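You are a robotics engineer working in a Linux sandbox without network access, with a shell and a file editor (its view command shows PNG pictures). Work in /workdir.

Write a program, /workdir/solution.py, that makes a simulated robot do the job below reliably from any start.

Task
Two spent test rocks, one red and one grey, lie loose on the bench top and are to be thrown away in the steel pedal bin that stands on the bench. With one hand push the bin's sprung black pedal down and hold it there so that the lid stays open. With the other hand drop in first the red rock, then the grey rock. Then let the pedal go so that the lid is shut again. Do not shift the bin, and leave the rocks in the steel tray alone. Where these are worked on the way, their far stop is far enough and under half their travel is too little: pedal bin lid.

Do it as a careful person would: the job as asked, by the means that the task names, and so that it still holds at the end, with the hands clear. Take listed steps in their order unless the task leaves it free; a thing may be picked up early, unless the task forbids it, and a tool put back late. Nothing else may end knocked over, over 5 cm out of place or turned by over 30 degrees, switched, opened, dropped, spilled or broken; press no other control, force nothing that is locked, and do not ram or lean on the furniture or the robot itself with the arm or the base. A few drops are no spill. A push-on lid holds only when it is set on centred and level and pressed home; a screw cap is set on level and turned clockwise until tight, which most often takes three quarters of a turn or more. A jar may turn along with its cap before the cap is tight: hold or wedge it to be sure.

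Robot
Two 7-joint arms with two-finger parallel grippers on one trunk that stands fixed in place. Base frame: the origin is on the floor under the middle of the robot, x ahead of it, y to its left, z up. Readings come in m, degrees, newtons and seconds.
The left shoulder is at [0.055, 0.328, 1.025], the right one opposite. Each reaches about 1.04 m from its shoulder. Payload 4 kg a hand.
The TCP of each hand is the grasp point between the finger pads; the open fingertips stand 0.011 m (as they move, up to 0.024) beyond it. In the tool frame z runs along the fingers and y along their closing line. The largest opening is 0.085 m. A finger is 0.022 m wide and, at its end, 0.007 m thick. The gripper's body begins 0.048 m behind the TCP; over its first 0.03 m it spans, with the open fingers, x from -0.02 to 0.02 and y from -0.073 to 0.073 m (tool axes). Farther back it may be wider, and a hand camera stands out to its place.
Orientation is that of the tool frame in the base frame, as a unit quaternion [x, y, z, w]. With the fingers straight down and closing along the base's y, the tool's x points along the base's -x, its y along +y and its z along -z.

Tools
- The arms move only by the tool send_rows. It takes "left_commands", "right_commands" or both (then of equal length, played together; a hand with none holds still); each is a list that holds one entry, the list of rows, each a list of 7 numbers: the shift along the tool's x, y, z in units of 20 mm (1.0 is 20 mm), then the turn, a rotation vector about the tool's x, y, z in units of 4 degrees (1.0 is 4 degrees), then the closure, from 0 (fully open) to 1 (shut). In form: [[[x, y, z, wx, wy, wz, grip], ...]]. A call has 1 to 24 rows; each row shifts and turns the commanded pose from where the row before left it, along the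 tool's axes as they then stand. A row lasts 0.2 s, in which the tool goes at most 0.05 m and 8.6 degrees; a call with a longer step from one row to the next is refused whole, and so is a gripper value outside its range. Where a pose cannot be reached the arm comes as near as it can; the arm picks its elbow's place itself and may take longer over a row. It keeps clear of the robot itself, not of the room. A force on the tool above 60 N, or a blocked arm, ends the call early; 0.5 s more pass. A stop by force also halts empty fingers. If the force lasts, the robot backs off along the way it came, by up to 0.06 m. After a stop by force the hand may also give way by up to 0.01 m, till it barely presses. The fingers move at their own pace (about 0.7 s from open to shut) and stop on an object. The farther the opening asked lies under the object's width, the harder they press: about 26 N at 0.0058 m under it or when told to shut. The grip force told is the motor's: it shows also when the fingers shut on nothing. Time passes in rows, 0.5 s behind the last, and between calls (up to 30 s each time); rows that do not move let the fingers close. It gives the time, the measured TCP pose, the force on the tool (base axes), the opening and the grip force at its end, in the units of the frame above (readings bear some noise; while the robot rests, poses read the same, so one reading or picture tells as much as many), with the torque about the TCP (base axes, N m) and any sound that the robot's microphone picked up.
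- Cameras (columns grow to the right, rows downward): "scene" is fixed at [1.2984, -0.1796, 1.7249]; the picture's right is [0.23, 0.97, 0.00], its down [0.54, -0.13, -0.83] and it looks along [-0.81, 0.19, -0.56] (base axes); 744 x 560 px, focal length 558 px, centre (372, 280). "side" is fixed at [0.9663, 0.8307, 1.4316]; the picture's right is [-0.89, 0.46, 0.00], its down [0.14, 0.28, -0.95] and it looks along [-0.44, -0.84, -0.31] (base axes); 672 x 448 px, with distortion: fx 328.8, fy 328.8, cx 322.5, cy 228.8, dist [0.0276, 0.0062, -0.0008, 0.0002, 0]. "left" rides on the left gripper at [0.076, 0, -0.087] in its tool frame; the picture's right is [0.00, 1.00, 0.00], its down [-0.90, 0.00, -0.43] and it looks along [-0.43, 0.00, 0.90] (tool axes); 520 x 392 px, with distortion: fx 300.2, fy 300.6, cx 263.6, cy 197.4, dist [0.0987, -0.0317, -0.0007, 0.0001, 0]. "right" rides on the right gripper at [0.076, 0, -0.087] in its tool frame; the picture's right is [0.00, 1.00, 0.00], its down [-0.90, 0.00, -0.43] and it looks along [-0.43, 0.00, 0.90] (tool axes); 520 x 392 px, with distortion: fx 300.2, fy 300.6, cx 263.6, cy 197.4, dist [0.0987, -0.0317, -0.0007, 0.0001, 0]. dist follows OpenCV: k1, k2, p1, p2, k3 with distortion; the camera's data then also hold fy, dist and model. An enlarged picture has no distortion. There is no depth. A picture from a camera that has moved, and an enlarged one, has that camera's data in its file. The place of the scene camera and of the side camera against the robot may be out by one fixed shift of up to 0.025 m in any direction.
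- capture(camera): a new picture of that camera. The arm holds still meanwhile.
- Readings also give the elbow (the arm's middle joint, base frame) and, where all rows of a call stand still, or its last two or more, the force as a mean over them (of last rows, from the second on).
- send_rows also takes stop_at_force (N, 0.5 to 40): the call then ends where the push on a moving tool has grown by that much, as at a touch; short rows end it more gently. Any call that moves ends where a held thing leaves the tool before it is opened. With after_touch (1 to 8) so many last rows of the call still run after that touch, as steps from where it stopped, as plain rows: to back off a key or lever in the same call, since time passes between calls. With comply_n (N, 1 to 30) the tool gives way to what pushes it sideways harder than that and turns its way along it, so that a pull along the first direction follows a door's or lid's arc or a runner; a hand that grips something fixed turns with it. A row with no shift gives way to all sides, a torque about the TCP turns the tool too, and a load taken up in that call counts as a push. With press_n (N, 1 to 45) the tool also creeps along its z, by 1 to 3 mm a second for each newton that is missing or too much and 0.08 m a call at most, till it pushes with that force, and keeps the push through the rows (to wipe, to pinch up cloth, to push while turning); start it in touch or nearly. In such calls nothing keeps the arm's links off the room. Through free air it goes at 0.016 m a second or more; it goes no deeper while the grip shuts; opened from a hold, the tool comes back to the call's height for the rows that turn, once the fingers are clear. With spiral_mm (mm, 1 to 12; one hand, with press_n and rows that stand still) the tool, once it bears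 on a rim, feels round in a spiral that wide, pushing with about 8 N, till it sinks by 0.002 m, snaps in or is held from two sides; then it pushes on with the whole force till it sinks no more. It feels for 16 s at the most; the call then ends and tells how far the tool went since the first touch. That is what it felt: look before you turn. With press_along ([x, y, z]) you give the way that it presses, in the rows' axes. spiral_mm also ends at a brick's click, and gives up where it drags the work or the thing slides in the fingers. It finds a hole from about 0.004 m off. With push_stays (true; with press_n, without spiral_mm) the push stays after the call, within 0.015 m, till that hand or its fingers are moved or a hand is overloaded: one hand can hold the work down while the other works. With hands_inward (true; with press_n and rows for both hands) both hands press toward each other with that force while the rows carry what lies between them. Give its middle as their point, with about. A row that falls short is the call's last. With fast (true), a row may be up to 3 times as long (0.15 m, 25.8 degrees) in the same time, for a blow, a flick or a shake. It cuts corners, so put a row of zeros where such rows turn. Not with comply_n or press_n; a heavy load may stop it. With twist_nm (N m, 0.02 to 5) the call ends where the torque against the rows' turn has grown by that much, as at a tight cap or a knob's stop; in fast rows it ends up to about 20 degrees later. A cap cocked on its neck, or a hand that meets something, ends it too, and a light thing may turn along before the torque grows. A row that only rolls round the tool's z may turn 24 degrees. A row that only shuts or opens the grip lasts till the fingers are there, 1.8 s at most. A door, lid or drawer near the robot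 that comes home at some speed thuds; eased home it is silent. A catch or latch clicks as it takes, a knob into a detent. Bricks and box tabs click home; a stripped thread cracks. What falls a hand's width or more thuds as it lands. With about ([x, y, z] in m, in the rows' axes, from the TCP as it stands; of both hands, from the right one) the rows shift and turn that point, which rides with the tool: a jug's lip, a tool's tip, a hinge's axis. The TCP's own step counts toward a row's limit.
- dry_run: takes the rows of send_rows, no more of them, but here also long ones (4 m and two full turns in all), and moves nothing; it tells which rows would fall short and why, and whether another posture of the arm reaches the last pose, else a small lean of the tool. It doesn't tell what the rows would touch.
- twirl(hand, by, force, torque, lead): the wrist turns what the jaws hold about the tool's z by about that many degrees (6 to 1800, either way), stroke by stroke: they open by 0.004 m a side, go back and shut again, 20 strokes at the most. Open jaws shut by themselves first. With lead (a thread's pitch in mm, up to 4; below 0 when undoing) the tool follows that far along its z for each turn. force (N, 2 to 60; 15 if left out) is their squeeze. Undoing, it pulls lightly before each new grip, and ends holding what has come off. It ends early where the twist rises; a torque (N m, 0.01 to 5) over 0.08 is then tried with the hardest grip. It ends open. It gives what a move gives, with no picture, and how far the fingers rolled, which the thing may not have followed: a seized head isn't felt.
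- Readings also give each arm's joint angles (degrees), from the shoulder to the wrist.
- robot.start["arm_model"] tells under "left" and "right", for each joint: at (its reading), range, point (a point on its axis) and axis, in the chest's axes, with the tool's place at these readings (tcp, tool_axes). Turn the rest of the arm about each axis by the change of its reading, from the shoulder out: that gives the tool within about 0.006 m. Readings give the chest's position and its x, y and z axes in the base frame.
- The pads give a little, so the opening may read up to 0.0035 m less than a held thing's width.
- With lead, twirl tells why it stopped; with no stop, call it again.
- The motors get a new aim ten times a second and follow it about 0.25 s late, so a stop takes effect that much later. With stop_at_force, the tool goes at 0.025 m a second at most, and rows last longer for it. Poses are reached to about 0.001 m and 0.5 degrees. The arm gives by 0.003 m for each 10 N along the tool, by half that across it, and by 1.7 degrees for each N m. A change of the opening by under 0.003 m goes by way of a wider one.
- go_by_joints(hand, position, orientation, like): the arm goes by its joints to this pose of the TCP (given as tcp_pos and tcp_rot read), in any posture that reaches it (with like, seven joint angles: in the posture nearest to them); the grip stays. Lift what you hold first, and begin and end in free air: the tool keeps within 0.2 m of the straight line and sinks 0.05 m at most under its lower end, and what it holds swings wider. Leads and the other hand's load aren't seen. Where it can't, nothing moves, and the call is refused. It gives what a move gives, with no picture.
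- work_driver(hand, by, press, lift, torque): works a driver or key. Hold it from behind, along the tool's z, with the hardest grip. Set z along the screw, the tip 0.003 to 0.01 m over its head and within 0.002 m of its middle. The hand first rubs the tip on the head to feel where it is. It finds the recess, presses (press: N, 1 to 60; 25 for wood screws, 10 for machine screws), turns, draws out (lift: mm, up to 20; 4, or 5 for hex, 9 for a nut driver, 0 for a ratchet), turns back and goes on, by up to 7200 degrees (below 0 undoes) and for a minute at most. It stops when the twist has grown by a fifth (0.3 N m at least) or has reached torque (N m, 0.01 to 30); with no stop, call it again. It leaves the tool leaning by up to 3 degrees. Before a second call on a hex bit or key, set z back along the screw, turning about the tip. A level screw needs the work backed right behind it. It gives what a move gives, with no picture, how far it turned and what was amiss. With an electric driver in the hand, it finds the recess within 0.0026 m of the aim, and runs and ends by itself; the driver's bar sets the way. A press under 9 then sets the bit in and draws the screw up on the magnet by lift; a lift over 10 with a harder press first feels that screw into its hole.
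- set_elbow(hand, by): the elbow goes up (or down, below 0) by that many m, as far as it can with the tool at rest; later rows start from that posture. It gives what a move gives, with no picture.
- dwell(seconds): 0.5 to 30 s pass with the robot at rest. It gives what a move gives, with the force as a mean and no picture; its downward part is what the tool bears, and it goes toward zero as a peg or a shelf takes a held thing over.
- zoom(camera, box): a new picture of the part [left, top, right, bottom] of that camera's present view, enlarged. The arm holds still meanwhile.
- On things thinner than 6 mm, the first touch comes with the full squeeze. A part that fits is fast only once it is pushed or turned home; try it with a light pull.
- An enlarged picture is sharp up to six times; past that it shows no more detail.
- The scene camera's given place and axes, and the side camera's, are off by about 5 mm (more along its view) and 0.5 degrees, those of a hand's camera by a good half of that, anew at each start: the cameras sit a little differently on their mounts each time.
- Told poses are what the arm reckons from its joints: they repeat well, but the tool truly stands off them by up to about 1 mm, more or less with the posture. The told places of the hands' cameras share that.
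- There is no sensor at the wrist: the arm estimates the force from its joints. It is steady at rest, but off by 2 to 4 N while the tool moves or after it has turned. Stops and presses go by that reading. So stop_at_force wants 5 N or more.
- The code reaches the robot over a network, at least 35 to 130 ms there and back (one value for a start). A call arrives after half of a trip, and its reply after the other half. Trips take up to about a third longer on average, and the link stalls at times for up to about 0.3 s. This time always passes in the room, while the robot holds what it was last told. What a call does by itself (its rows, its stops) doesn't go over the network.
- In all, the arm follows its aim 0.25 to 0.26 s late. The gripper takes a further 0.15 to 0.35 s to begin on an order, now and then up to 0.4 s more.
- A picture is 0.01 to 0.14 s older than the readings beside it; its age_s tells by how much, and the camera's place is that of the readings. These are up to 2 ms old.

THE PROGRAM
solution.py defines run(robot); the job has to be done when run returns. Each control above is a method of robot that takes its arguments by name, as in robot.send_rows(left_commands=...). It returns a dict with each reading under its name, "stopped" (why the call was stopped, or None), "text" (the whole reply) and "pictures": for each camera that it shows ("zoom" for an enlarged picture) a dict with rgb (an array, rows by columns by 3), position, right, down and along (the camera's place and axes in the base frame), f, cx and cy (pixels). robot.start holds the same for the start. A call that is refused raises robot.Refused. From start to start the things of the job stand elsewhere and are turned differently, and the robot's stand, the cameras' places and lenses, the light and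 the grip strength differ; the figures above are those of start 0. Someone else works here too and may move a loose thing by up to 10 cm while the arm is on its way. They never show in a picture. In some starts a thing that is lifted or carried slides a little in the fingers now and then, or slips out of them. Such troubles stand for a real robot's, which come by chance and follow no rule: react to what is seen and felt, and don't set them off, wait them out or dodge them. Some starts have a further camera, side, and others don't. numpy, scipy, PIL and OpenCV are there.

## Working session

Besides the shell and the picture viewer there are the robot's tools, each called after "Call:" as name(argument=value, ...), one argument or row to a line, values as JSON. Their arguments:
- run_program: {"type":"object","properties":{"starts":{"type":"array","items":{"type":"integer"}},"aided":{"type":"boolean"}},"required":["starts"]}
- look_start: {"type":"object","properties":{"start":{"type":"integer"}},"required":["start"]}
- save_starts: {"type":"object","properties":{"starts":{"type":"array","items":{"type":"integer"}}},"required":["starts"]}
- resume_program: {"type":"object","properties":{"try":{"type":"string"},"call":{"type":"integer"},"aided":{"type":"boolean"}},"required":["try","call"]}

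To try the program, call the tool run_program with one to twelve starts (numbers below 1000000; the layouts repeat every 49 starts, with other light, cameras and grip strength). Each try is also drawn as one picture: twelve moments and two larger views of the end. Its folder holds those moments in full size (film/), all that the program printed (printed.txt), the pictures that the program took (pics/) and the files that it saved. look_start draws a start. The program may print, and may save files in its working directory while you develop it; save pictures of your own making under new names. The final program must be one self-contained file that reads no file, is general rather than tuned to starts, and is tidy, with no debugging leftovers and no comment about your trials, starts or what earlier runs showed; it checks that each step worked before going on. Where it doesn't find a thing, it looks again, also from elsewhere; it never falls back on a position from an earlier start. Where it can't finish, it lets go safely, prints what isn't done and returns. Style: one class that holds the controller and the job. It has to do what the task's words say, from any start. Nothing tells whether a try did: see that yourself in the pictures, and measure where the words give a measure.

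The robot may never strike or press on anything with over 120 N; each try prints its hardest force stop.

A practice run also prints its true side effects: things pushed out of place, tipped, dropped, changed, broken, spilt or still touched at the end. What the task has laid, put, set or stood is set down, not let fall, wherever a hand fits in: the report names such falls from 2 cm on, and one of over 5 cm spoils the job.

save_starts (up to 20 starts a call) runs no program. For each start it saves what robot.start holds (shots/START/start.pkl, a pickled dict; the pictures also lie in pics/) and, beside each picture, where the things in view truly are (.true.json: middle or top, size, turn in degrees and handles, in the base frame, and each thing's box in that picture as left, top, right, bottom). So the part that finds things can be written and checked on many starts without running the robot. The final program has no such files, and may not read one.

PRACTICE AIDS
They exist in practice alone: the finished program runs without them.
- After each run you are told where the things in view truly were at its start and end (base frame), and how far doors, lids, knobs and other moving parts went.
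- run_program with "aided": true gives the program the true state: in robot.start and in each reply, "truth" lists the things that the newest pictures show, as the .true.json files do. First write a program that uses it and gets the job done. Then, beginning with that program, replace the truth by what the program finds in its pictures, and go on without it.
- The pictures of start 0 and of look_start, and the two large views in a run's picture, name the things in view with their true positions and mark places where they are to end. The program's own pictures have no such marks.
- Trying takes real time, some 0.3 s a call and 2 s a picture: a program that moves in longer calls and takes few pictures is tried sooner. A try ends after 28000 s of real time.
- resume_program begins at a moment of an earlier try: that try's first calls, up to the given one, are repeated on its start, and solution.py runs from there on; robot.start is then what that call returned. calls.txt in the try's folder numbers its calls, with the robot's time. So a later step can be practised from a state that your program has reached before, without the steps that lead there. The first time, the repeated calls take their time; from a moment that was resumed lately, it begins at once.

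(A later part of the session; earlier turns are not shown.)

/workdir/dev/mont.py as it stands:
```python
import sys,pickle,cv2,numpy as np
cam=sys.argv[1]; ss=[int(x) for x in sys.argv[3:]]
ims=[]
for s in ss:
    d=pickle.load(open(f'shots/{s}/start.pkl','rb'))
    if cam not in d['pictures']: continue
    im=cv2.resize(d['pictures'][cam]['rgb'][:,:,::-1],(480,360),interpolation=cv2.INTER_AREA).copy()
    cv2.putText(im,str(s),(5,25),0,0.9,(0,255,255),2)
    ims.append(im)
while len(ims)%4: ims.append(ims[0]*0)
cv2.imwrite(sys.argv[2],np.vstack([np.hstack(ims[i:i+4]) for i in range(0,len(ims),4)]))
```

View /workdir/dev/m1.png

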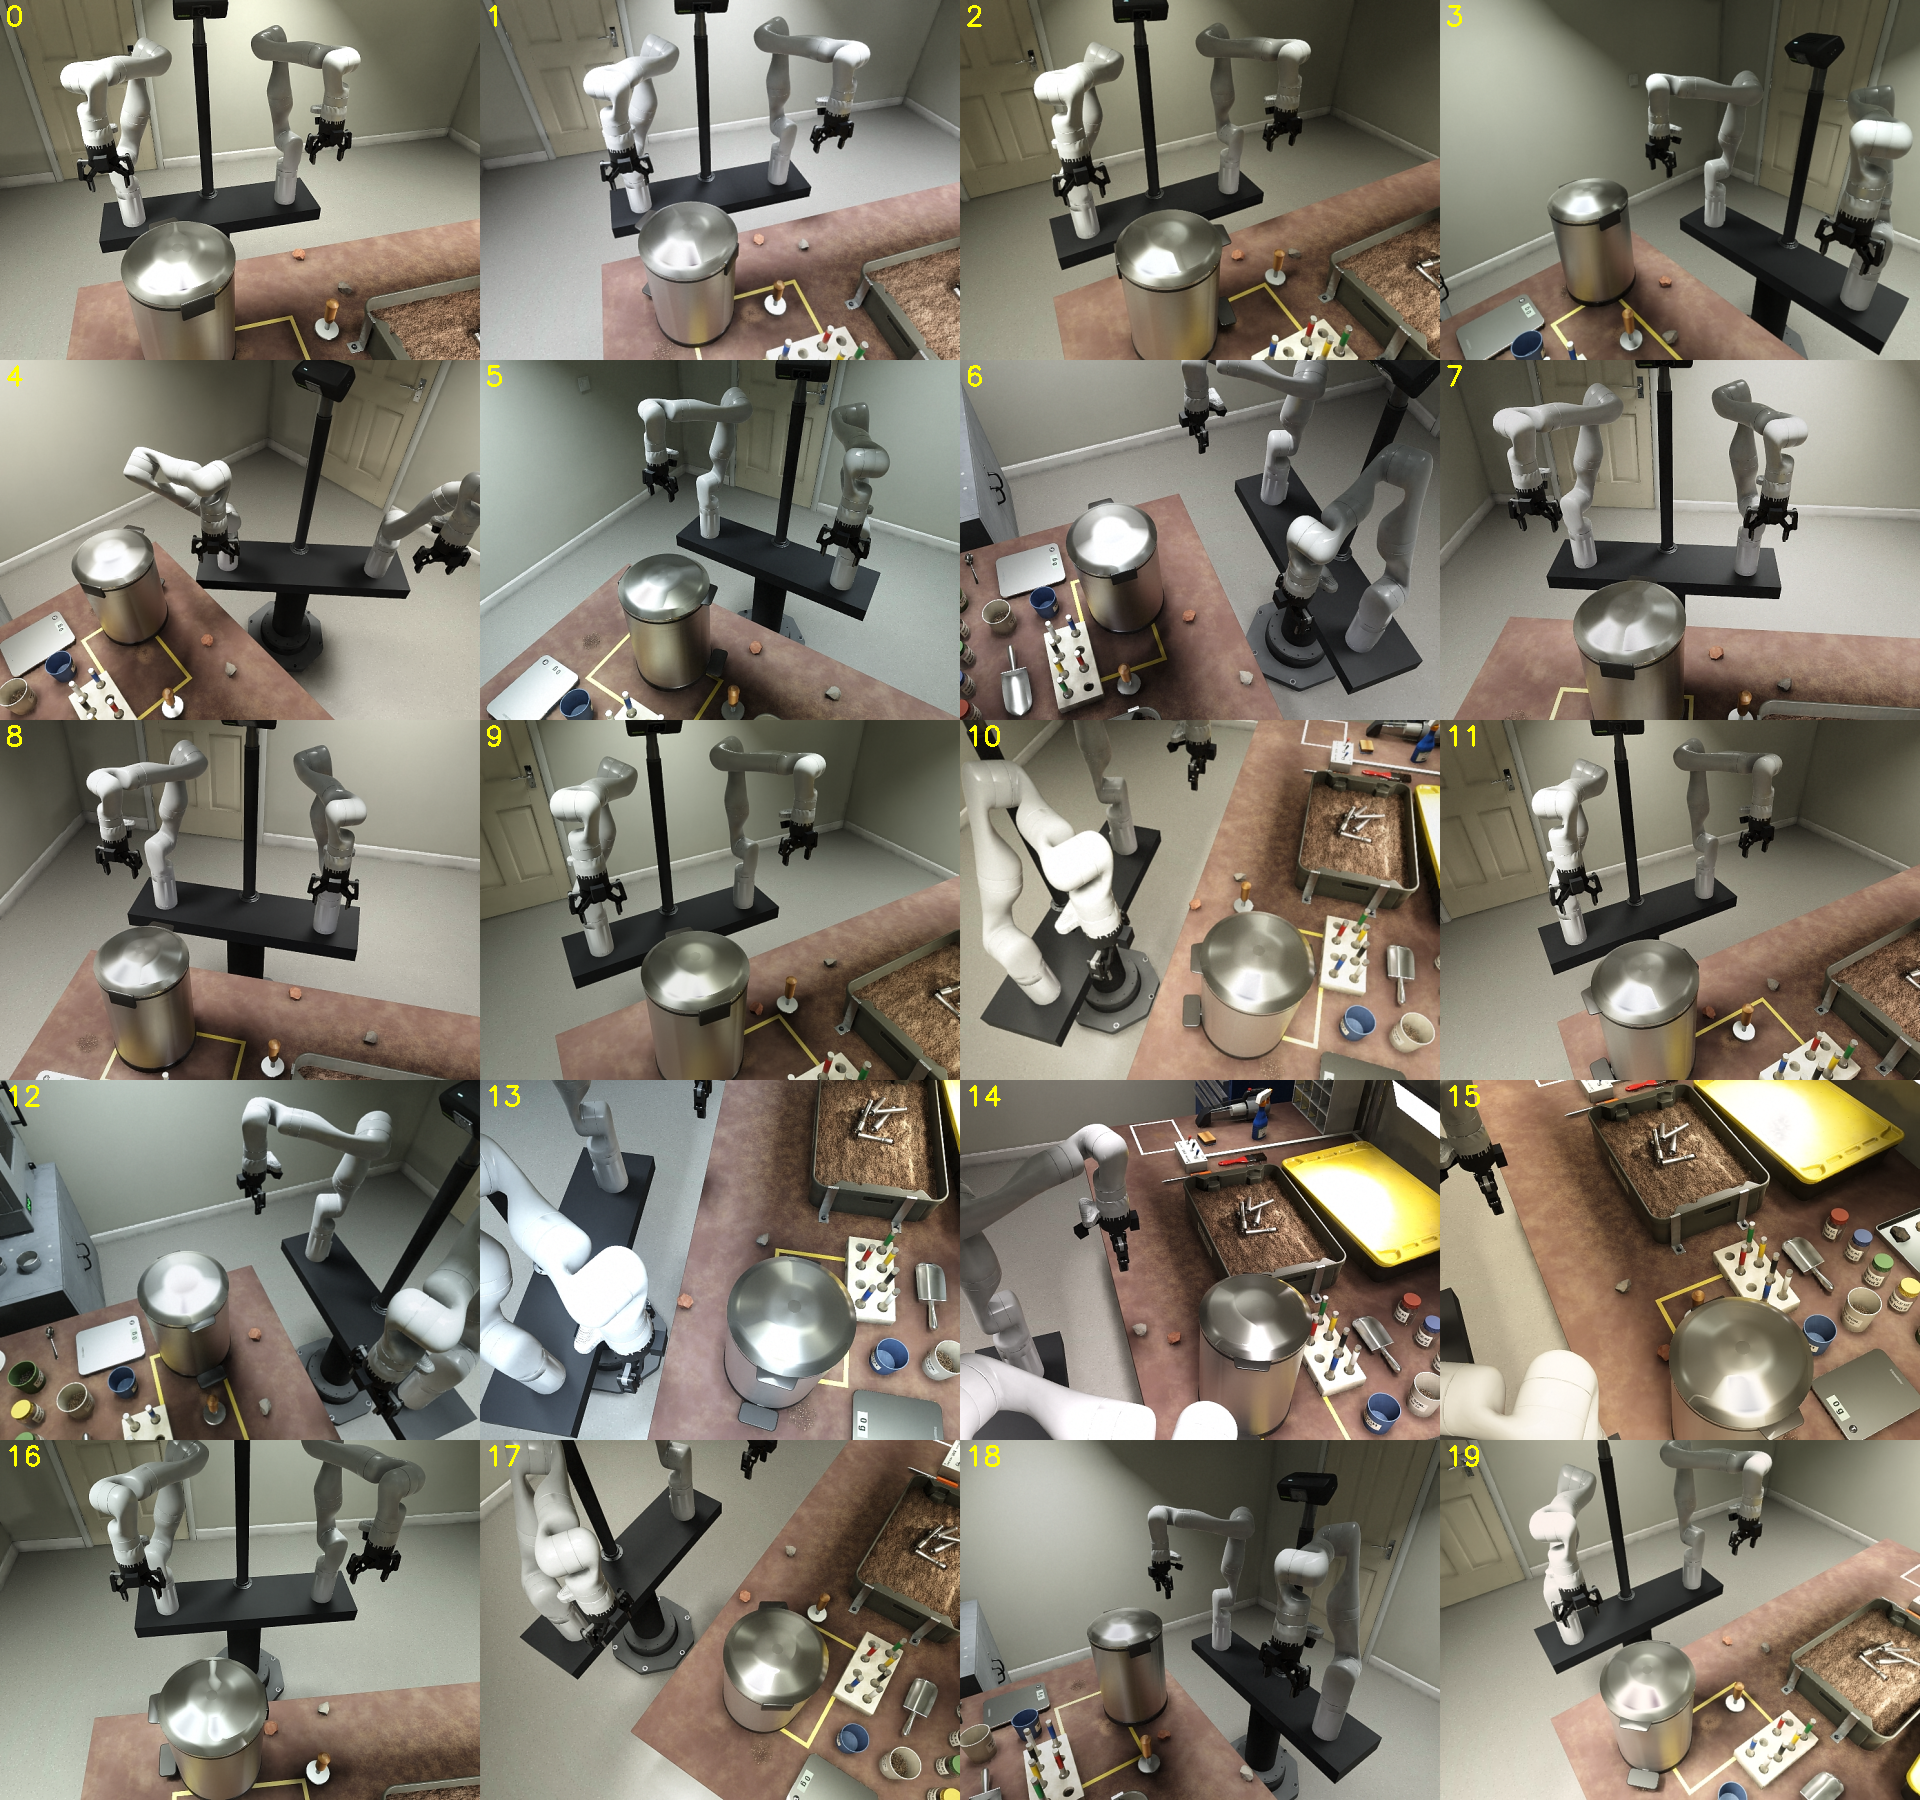

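View /workdir/dev/m2.png

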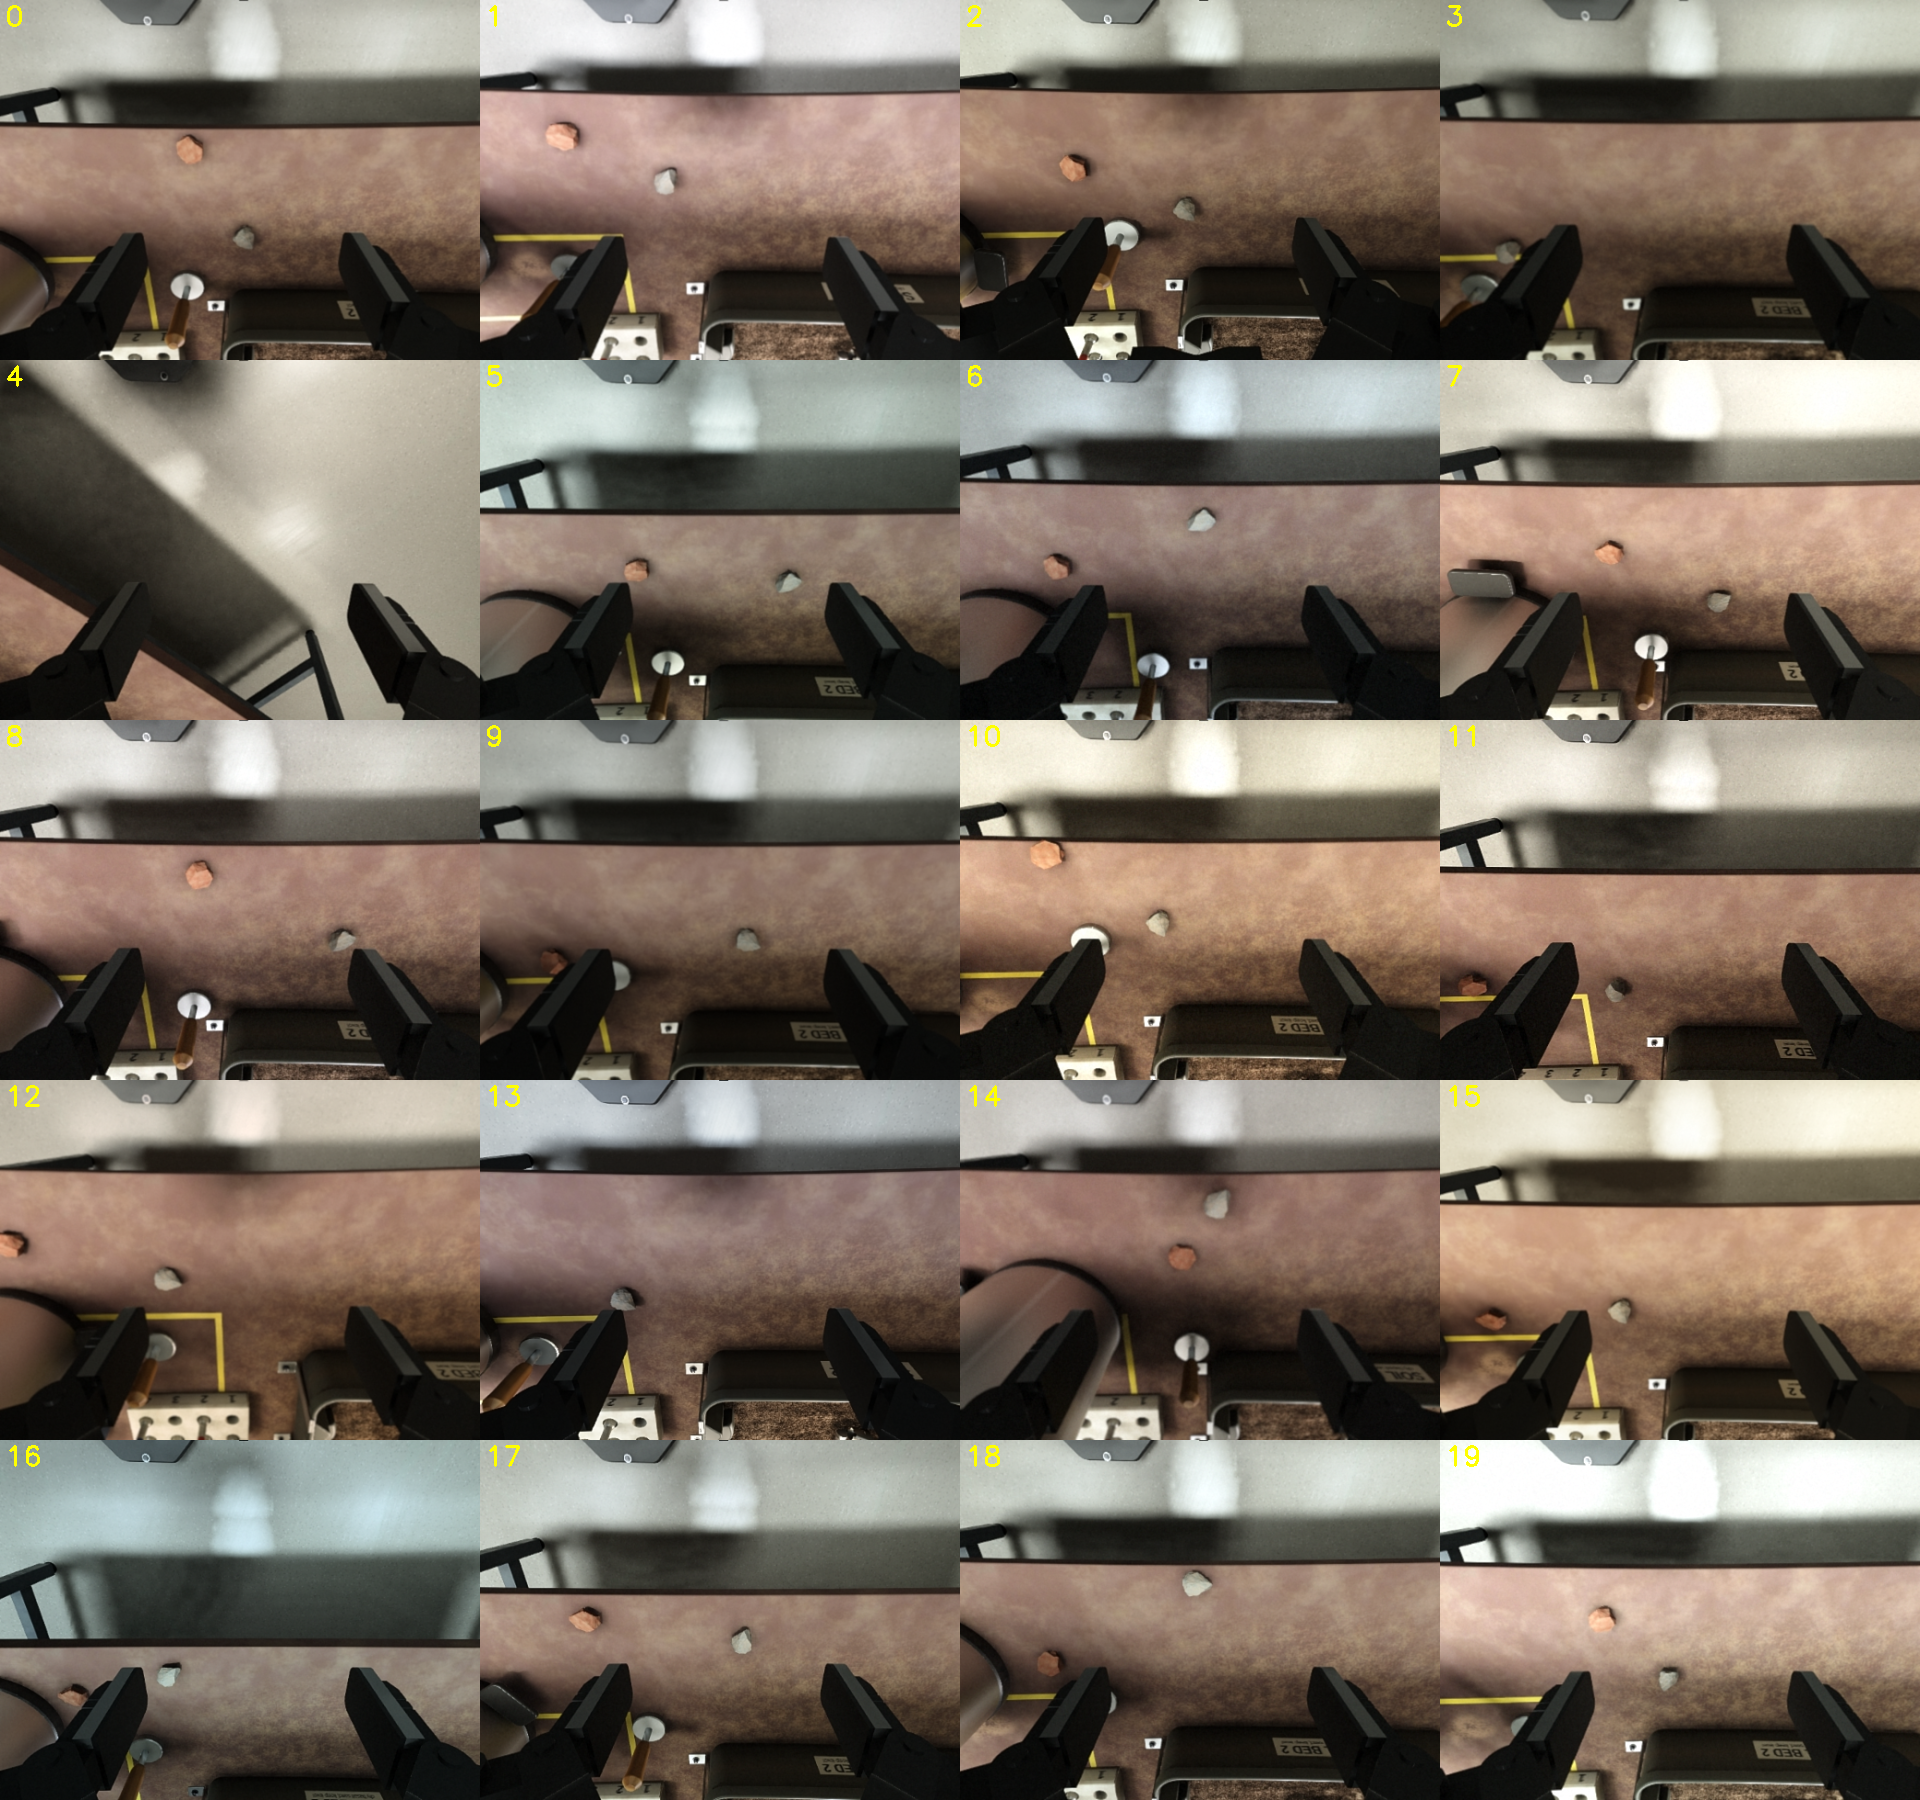

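View /workdir/dev/m3.png

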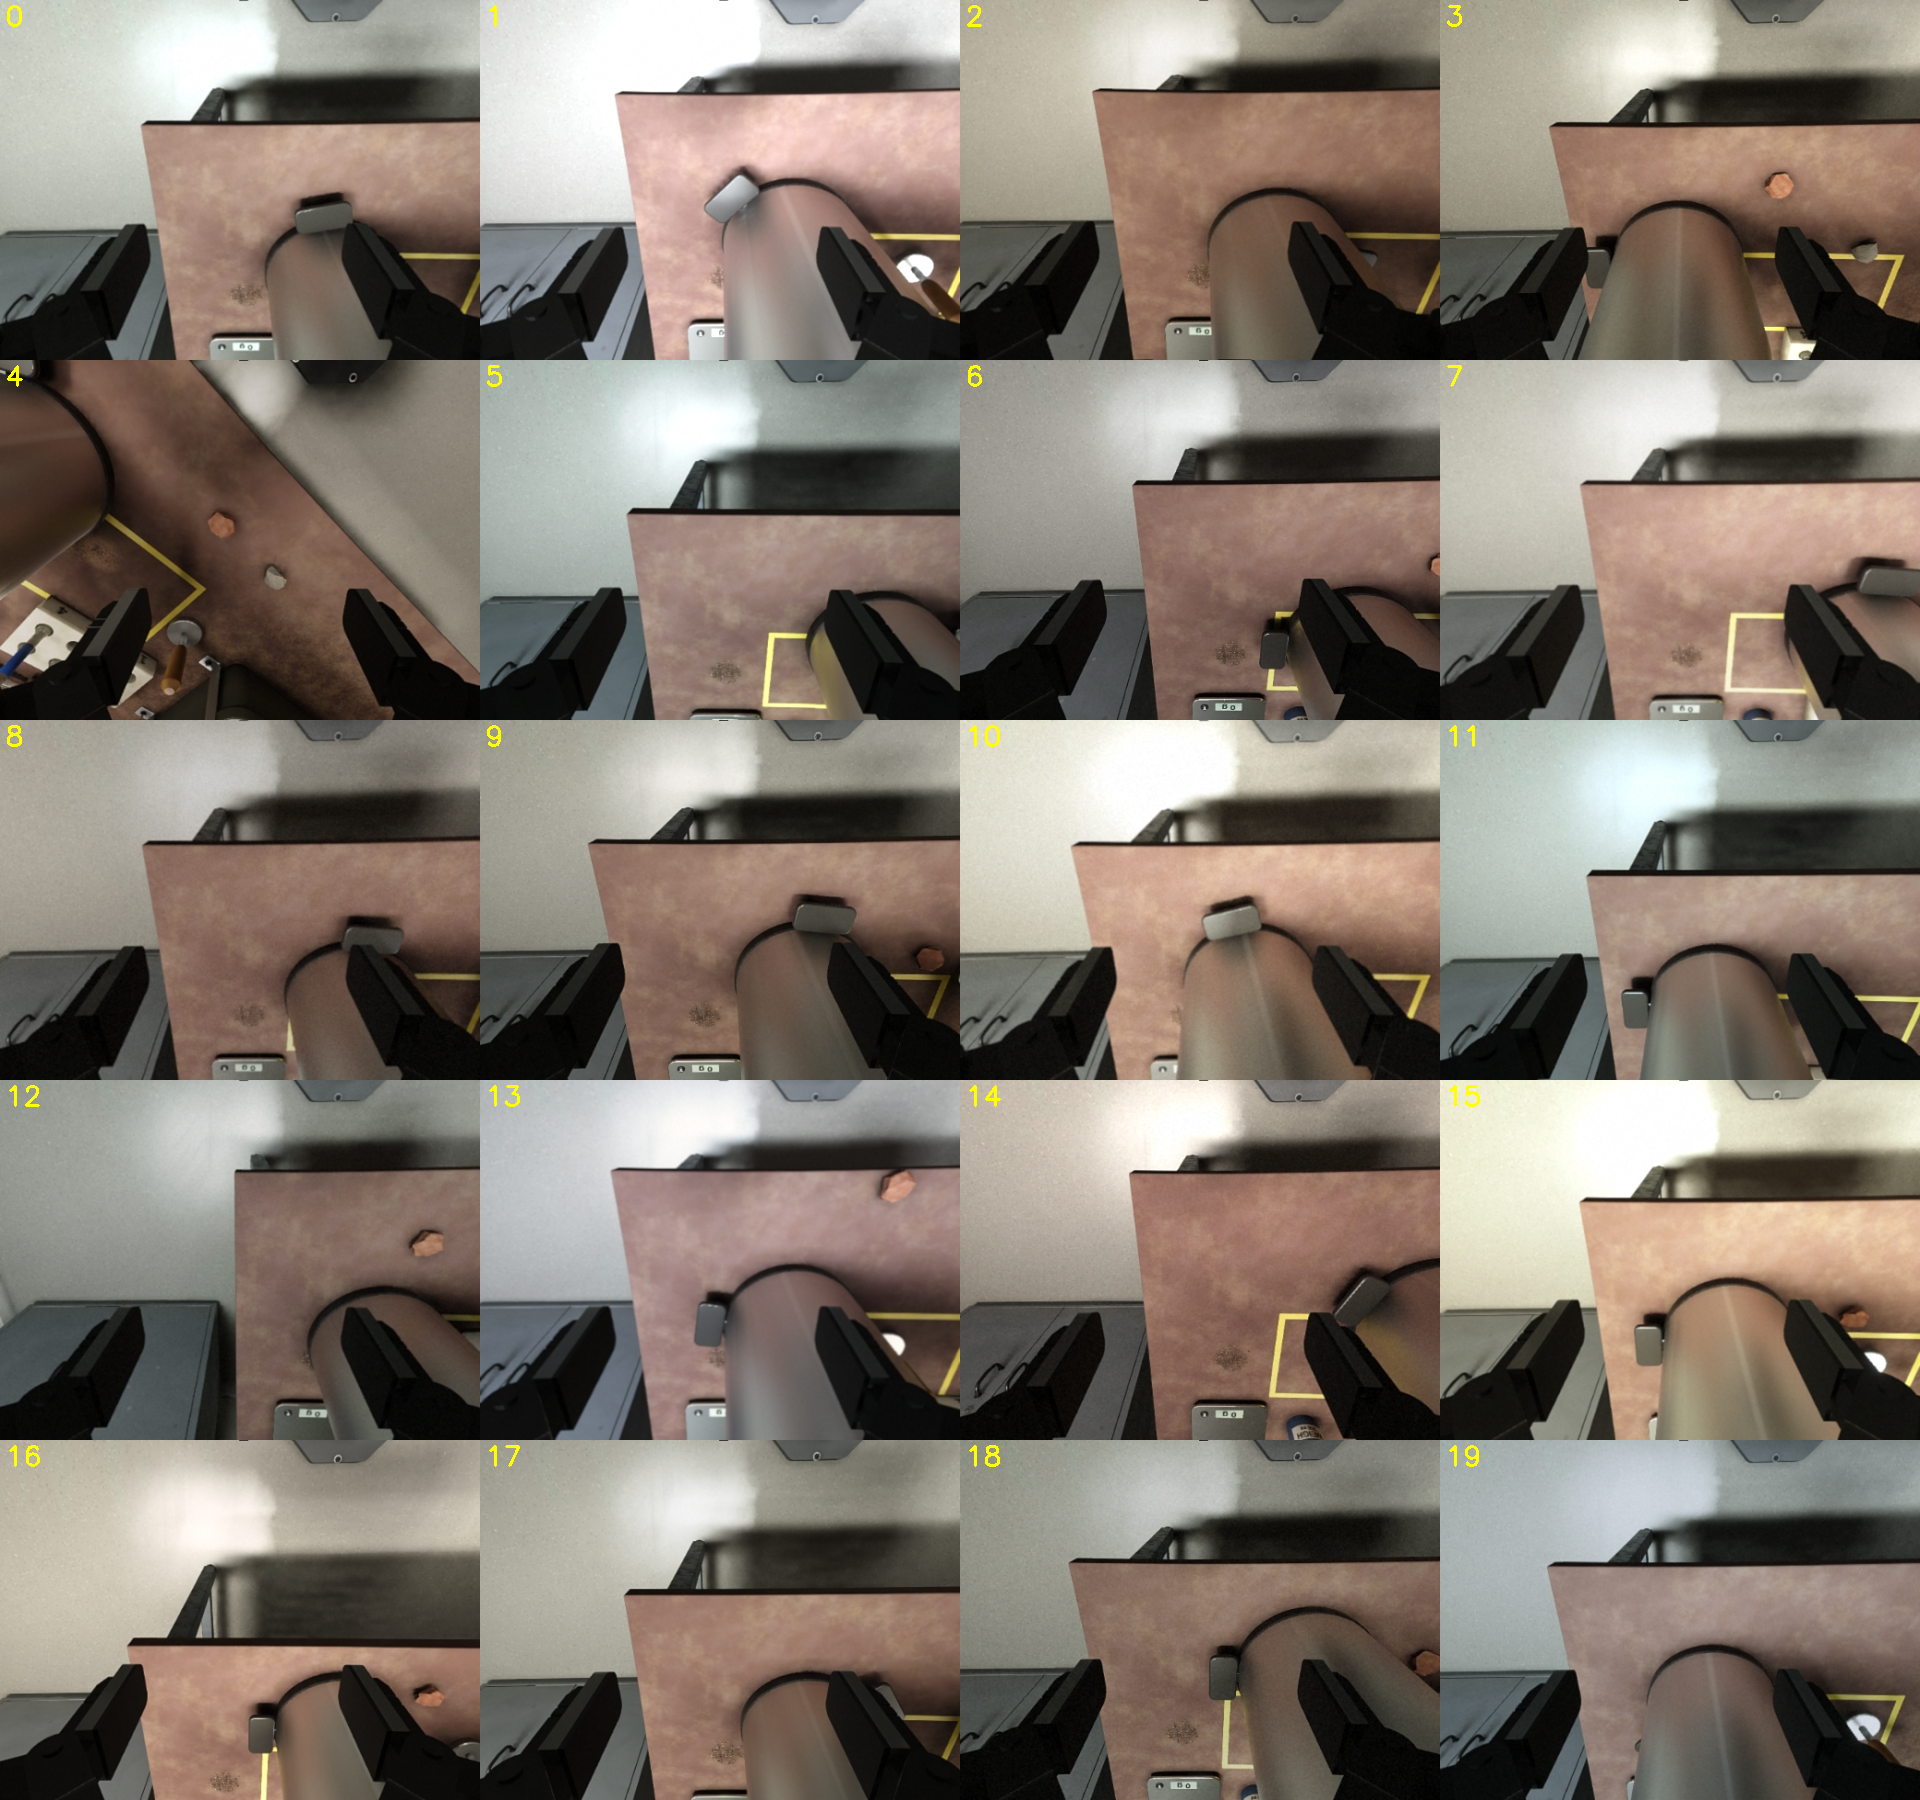

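Call:
save_starts(
  starts=[20,21,22,23,24,25,26,27,28,29,30,31,32,33,34,35,36,37,38],
)

```text
shots/20: start.pkl, pics/000_scene.true.json, pics/000_right.true.json, pics/000_left.true.json, pics/000_side.true.json
shots/21: start.pkl, pics/000_scene.true.json, pics/000_right.true.json, pics/000_left.true.json, pics/000_side.true.json
shots/22: start.pkl, pics/000_scene.true.json, pics/000_right.true.json, pics/000_left.true.json, pics/000_side.true.json
shots/23: start.pkl, pics/000_scene.true.json, pics/000_right.true.json, pics/000_left.true.json, pics/000_side.true.json
shots/24: start.pkl, pics/000_scene.true.json, pics/000_right.true.json, pics/000_left.true.json, pics/000_side.true.json
shots/25: start.pkl, pics/000_scene.true.json, pics/000_right.true.json, pics/000_left.true.json, pics/000_side.true.json
shots/26: start.pkl, pics/000_scene.true.json, pics/000_right.true.json, pics/000_left.true.json, pics/000_side.true.json
shots/27: start.pkl, pics/000_scene.true.json, pics/000_right.true.json, pics/000_left.true.json, pics/000_side.true.json
shots/28: start.pkl, pics/000_scene.true.json, pics/000_right.true.json, pics/000_left.true.json, pics/000_side.true.json
shots/29: start.pkl, pics/000_scene.true.json, pics/000_right.true.json, pics/000_left.true.json, pics/000_side.true.json
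shots/30: start.pkl, pics/000_scene.true.json, pics/000_right.true.json, pics/000_left.true.json, pics/000_side.true.json
shots/31: start.pkl, pics/000_scene.true.json, pics/000_right.true.json, pics/000_left.true.json, pics/000_side.true.json
shots/32: start.pkl, pics/000_scene.true.json, pics/000_right.true.json, pics/000_left.true.json, pics/000_side.true.json
shots/33: start.pkl, pics/000_scene.true.json, pics/000_right.true.json, pics/000_left.true.json, pics/000_side.true.json
shots/34: start.pkl, pics/000_scene.true.json, pics/000_right.true.json, pics/000_left.true.json, pics/000_side.true.json
shots/35: start.pkl, pics/000_scene.true.json, pics/000_right.true.json, pics/000_left.true.json, pics/000_side.true.json
shots/36: start.pkl, pics/000_scene.true.json, pics/000_right.true.json, pics/000_left.true.json, pics/000_side.true.json
shots/37: start.pkl, pics/000_scene.true.json, pics/000_right.true.json, pics/000_left.true.json, pics/000_side.true.json
shots/38: start.pkl, pics/000_scene.true.json, pics/000_right.true.json, pics/000_left.true.json, pics/000_side.true.json
```

```bash
cd /workdir; cat > dev/common.py <<'E'
import pickle,json,glob,os
import numpy as np
def load(s):
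    return pickle.load(open(f'/workdir/shots/{s}/start.pkl','rb'))
def truth(s):
    out={}
    for f in glob.glob(f'/workdir/shots/{s}/pics/*.true.json'):
        for t in json.load(open(f))['things']:
            n=t['name']
            if n=='test rock': n='red' if abs(t['size'][1]-0.045)<1e-3 else 'grey' if abs(t['size'][1]-0.039)<1e-3 else 'rock%s'%t['size']
            out[n]=t
    return out
def starts(): return sorted(int(x) for x in os.listdir('/workdir/shots'))
E
cat > dev/summ.py <<'E'
from common import *
for s in starts():
    d=load(s);t=truth(s)
    b=t['pedal bin']; a=(b['yaw']-90+360)%360
    print(s,len(d['pictures']),'bin',b['centre'],b['size'][::2],'pedaldir',a,'red',t['red']['centre'][:2],'grey',t['grey']['centre'][:2],'d_red %.2f'%np.hypot(*(np.array(t['red']['centre'])-b['centre'])[:2]),[(k,v['centre'][:2]) for k,v in t.items() if k not in('red','grey','pedal','pedal bin','pedal bin lid')], np.round(d['left_tcp_pos'],2), np.round(d['right_joint angles'])[:3])
E
python3 dev/summ.py; python3 dev/mont.py scene dev/m1.png $(seq 20 38)
```

```text
0 4 bin [0.708, -0.168, 0.947] [0.25, 0.345] pedaldir 192.0 red [0.442, 0.249] grey [0.618, 0.338] d_red 0.49 [] [0.37 0.34 1.13] [-110.  -22.  -76.]
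1 4 bin [0.624, -0.212, 0.947] [0.25, 0.345] pedaldir 227.0 red [0.424, 0.084] grey [0.497, 0.236] d_red 0.36 [] [0.37 0.34 1.13] [-110.  -22.  -76.]
2 4 bin [0.646, -0.197, 0.947] [0.25, 0.345] pedaldir 79.0 red [0.481, 0.119] grey [0.563, 0.305] d_red 0.36 [('soil tamper', [0.62, 0.18])] [0.37 0.34 1.13] [-110.  -22.  -76.]
3 4 bin [0.67, -0.344, 0.947] [0.25, 0.345] pedaldir 270.0 red [0.512, -0.169] grey [0.648, 0.009] d_red 0.24 [] [0.37 0.34 1.13] [-110.  -22.  -76.]
4 4 bin [0.383, -0.66, 0.947] [0.25, 0.345] pedaldir 166.0 red [0.47, -0.373] grey [0.573, -0.281] d_red 0.30 [] [0.37 0.34 1.13] [117. -42.  60.]
5 4 bin [0.731, -0.042, 0.947] [0.25, 0.345] pedaldir 104.0 red [0.563, 0.178] grey [0.587, 0.452] d_red 0.28 [] [0.37 0.34 1.13] [-110.  -22.  -76.]
6 4 bin [0.729, -0.05, 0.947] [0.25, 0.345] pedaldir 270.0 red [0.555, 0.079] grey [0.466, 0.332] d_red 0.22 [] [0.37 0.34 1.13] [-110.  -22.  -76.]
7 4 bin [0.714, -0.007, 0.947] [0.25, 0.345] pedaldir 176.0 red [0.524, 0.206] grey [0.622, 0.403] d_red 0.29 [] [0.37 0.34 1.13] [-110.  -22.  -76.]
8 4 bin [0.714, -0.133, 0.947] [0.25, 0.345] pedaldir 176.0 red [0.457, 0.264] grey [0.58, 0.512] d_red 0.47 [] [0.37 0.34 1.13] [-110.  -22.  -76.]
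9 4 bin [0.673, -0.192, 0.947] [0.25, 0.345] pedaldir 174.0 red [0.622, 0.032] grey [0.579, 0.384] d_red 0.23 [] [0.37 0.34 1.13] [-110.  -22.  -76.]
10 4 bin [0.674, -0.255, 0.947] [0.25, 0.345] pedaldir 195.0 red [0.428, 0.092] grey [0.554, 0.257] d_red 0.43 [('soil tamper', [0.593, 0.13])] [0.37 0.34 1.13] [-110.  -22.  -76.]
11 4 bin [0.72, -0.279, 0.947] [0.25, 0.345] pedaldir 270.0 red [0.682, -0.059] grey [0.697, 0.202] d_red 0.22 [] [0.37 0.34 1.13] [-110.  -22.  -76.]
12 4 bin [0.681, -0.083, 0.947] [0.25, 0.345] pedaldir 96.0 red [0.472, -0.04] grey [0.537, 0.204] d_red 0.21 [] [0.37 0.34 1.13] [-110.  -22.  -76.]
13 4 bin [0.638, -0.206, 0.947] [0.25, 0.345] pedaldir 263.0 red [0.383, -0.076] grey [0.578, 0.159] d_red 0.29 [] [0.37 0.34 1.13] [-110.  -22.  -76.]
14 4 bin [0.624, 0.059, 0.947] [0.25, 0.345] pedaldir 246.0 red [0.493, 0.302] grey [0.4, 0.361] d_red 0.28 [('soil tamper', [0.69, 0.315])] [0.37 0.34 1.13] [-110.  -22.  -76.]
15 4 bin [0.67, -0.249, 0.947] [0.25, 0.345] pedaldir 270.0 red [0.624, -0.022] grey [0.606, 0.216] d_red 0.23 [] [0.37 0.34 1.13] [-110.  -22.  -76.]
16 4 bin [0.738, -0.15, 0.947] [0.25, 0.345] pedaldir 270.0 red [0.661, 0.015] grey [0.611, 0.199] d_red 0.18 [] [0.37 0.34 1.13] [-110.  -22.  -76.]
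17 4 bin [0.738, -0.176, 0.947] [0.25, 0.345] pedaldir 122.0 red [0.503, 0.1] grey [0.541, 0.368] d_red 0.36 [] [0.37 0.34 1.13] [-110.  -22.  -76.]
18 4 bin [0.608, -0.15, 0.947] [0.25, 0.345] pedaldir 270.0 red [0.589, 0.058] grey [0.437, 0.324] d_red 0.21 [] [0.37 0.34 1.13] [-110.  -22.  -76.]
19 4 bin [0.678, -0.28, 0.947] [0.25, 0.345] pedaldir 315.0 red [0.497, 0.195] grey [0.619, 0.303] d_red 0.51 [] [0.37 0.34 1.13] [-110.  -22.  -76.]
20 4 bin [0.626, -0.216, 0.947] [0.25, 0.345] pedaldir 134.0 red [0.431, 0.024] grey [0.394, 0.124] d_red 0.31 [] [0.37 0.34 1.13] [-110.  -22.  -76.]
21 4 bin [0.614, -0.1, 0.947] [0.25, 0.345] pedaldir 270.0 red [0.632, 0.088] grey [0.62, 0.351] d_red 0.19 [] [0.37 0.34 1.13] [-110.  -22.  -76.]
22 4 bin [0.737, -0.132, 0.947] [0.25, 0.345] pedaldir 184.0 red [0.598, 0.102] grey [0.614, 0.273] d_red 0.27 [] [0.37 0.33 1.13] [-110.  -22.  -76.]
23 4 bin [0.713, -0.1, 0.947] [0.25, 0.345] pedaldir 270.0 red [0.641, 0.068] grey [0.818, 0.314] d_red 0.18 [] [0.37 0.34 1.13] [-110.  -22.  -76.]
24 4 bin [0.625, -0.204, 0.947] [0.25, 0.345] pedaldir 182.0 red [0.42, -0.175] grey [0.506, 0.08] d_red 0.21 [] [0.37 0.33 1.13] [-110.  -22.  -76.]
25 4 bin [0.685, -0.274, 0.947] [0.25, 0.345] pedaldir 352.0 red [0.656, 0.079] grey [0.5, 0.311] d_red 0.35 [('soil tamper', [0.582, 0.13])] [0.37 0.34 1.13] [-110.  -22.  -76.]
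26 4 bin [0.689, -0.225, 0.947] [0.25, 0.345] pedaldir 57.0 red [0.861, 0.056] grey [0.813, 0.269] d_red 0.33 [] [0.37 0.33 1.13] [117. -42.  60.]
27 4 bin [0.647, -0.171, 0.947] [0.25, 0.345] pedaldir 294.0 red [0.523, 0.036] grey [0.574, 0.214] d_red 0.24 [] [0.37 0.34 1.13] [-110.  -22.  -76.]
28 4 bin [0.579, -0.1, 0.947] [0.25, 0.345] pedaldir 270.0 red [0.493, 0.374] grey [0.479, 0.444] d_red 0.48 [('soil tamper', [0.649, 0.18])] [0.37 0.34 1.13] [-110.  -22.  -76.]
29 4 bin [0.675, -0.221, 0.947] [0.25, 0.345] pedaldir 354.0 red [0.604, 0.079] grey [0.652, 0.207] d_red 0.31 [] [0.37 0.34 1.13] [-110.  -22.  -76.]
30 4 bin [0.682, -0.151, 0.947] [0.25, 0.345] pedaldir 30.0 red [0.464, 0.202] grey [0.516, 0.35] d_red 0.41 [] [0.37 0.34 1.13] [-110.  -22.  -76.]
31 4 bin [0.688, -0.078, 0.947] [0.25, 0.345] pedaldir 210.0 red [0.594, 0.195] grey [0.564, 0.407] d_red 0.29 [] [0.37 0.34 1.13] [-110.  -22.  -76.]
32 4 bin [0.62, -0.32, 0.947] [0.25, 0.345] pedaldir 270.0 red [0.38, -0.023] grey [0.51, 0.07] d_red 0.38 [] [0.37 0.34 1.13] [-110.  -22.  -76.]
33 4 bin [0.694, -0.193, 0.947] [0.25, 0.345] pedaldir 245.0 red [0.528, 0.267] grey [0.515, 0.345] d_red 0.49 [] [0.37 0.34 1.13] [-110.  -22.  -76.]
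34 4 bin [0.64, -0.23, 0.947] [0.25, 0.345] pedaldir 29.0 red [0.535, 0.142] grey [0.609, 0.261] d_red 0.39 [] [0.37 0.34 1.13] [-110.  -22.  -76.]
35 4 bin [0.745, -0.149, 0.947] [0.25, 0.345] pedaldir 6.0 red [0.634, 0.034] grey [0.533, 0.138] d_red 0.21 [] [0.37 0.34 1.13] [-110.  -22.  -76.]
36 4 bin [0.672, -0.002, 0.947] [0.25, 0.345] pedaldir 188.0 red [0.436, 0.099] grey [0.56, 0.27] d_red 0.26 [] [0.37 0.34 1.13] [-110.  -22.  -76.]
37 4 bin [0.765, -0.071, 0.947] [0.25, 0.345] pedaldir 78.0 red [0.573, 0.08] grey [0.678, 0.341] d_red 0.24 [] [0.37 0.34 1.13] [-110.  -22.  -76.]
38 4 bin [0.719, -0.288, 0.947] [0.25, 0.345] pedaldir 77.0 red [0.523, -0.059] grey [0.622, 0.071] d_red 0.30 [] [0.37 0.34 1.13] [-110.  -22.  -76.]
```

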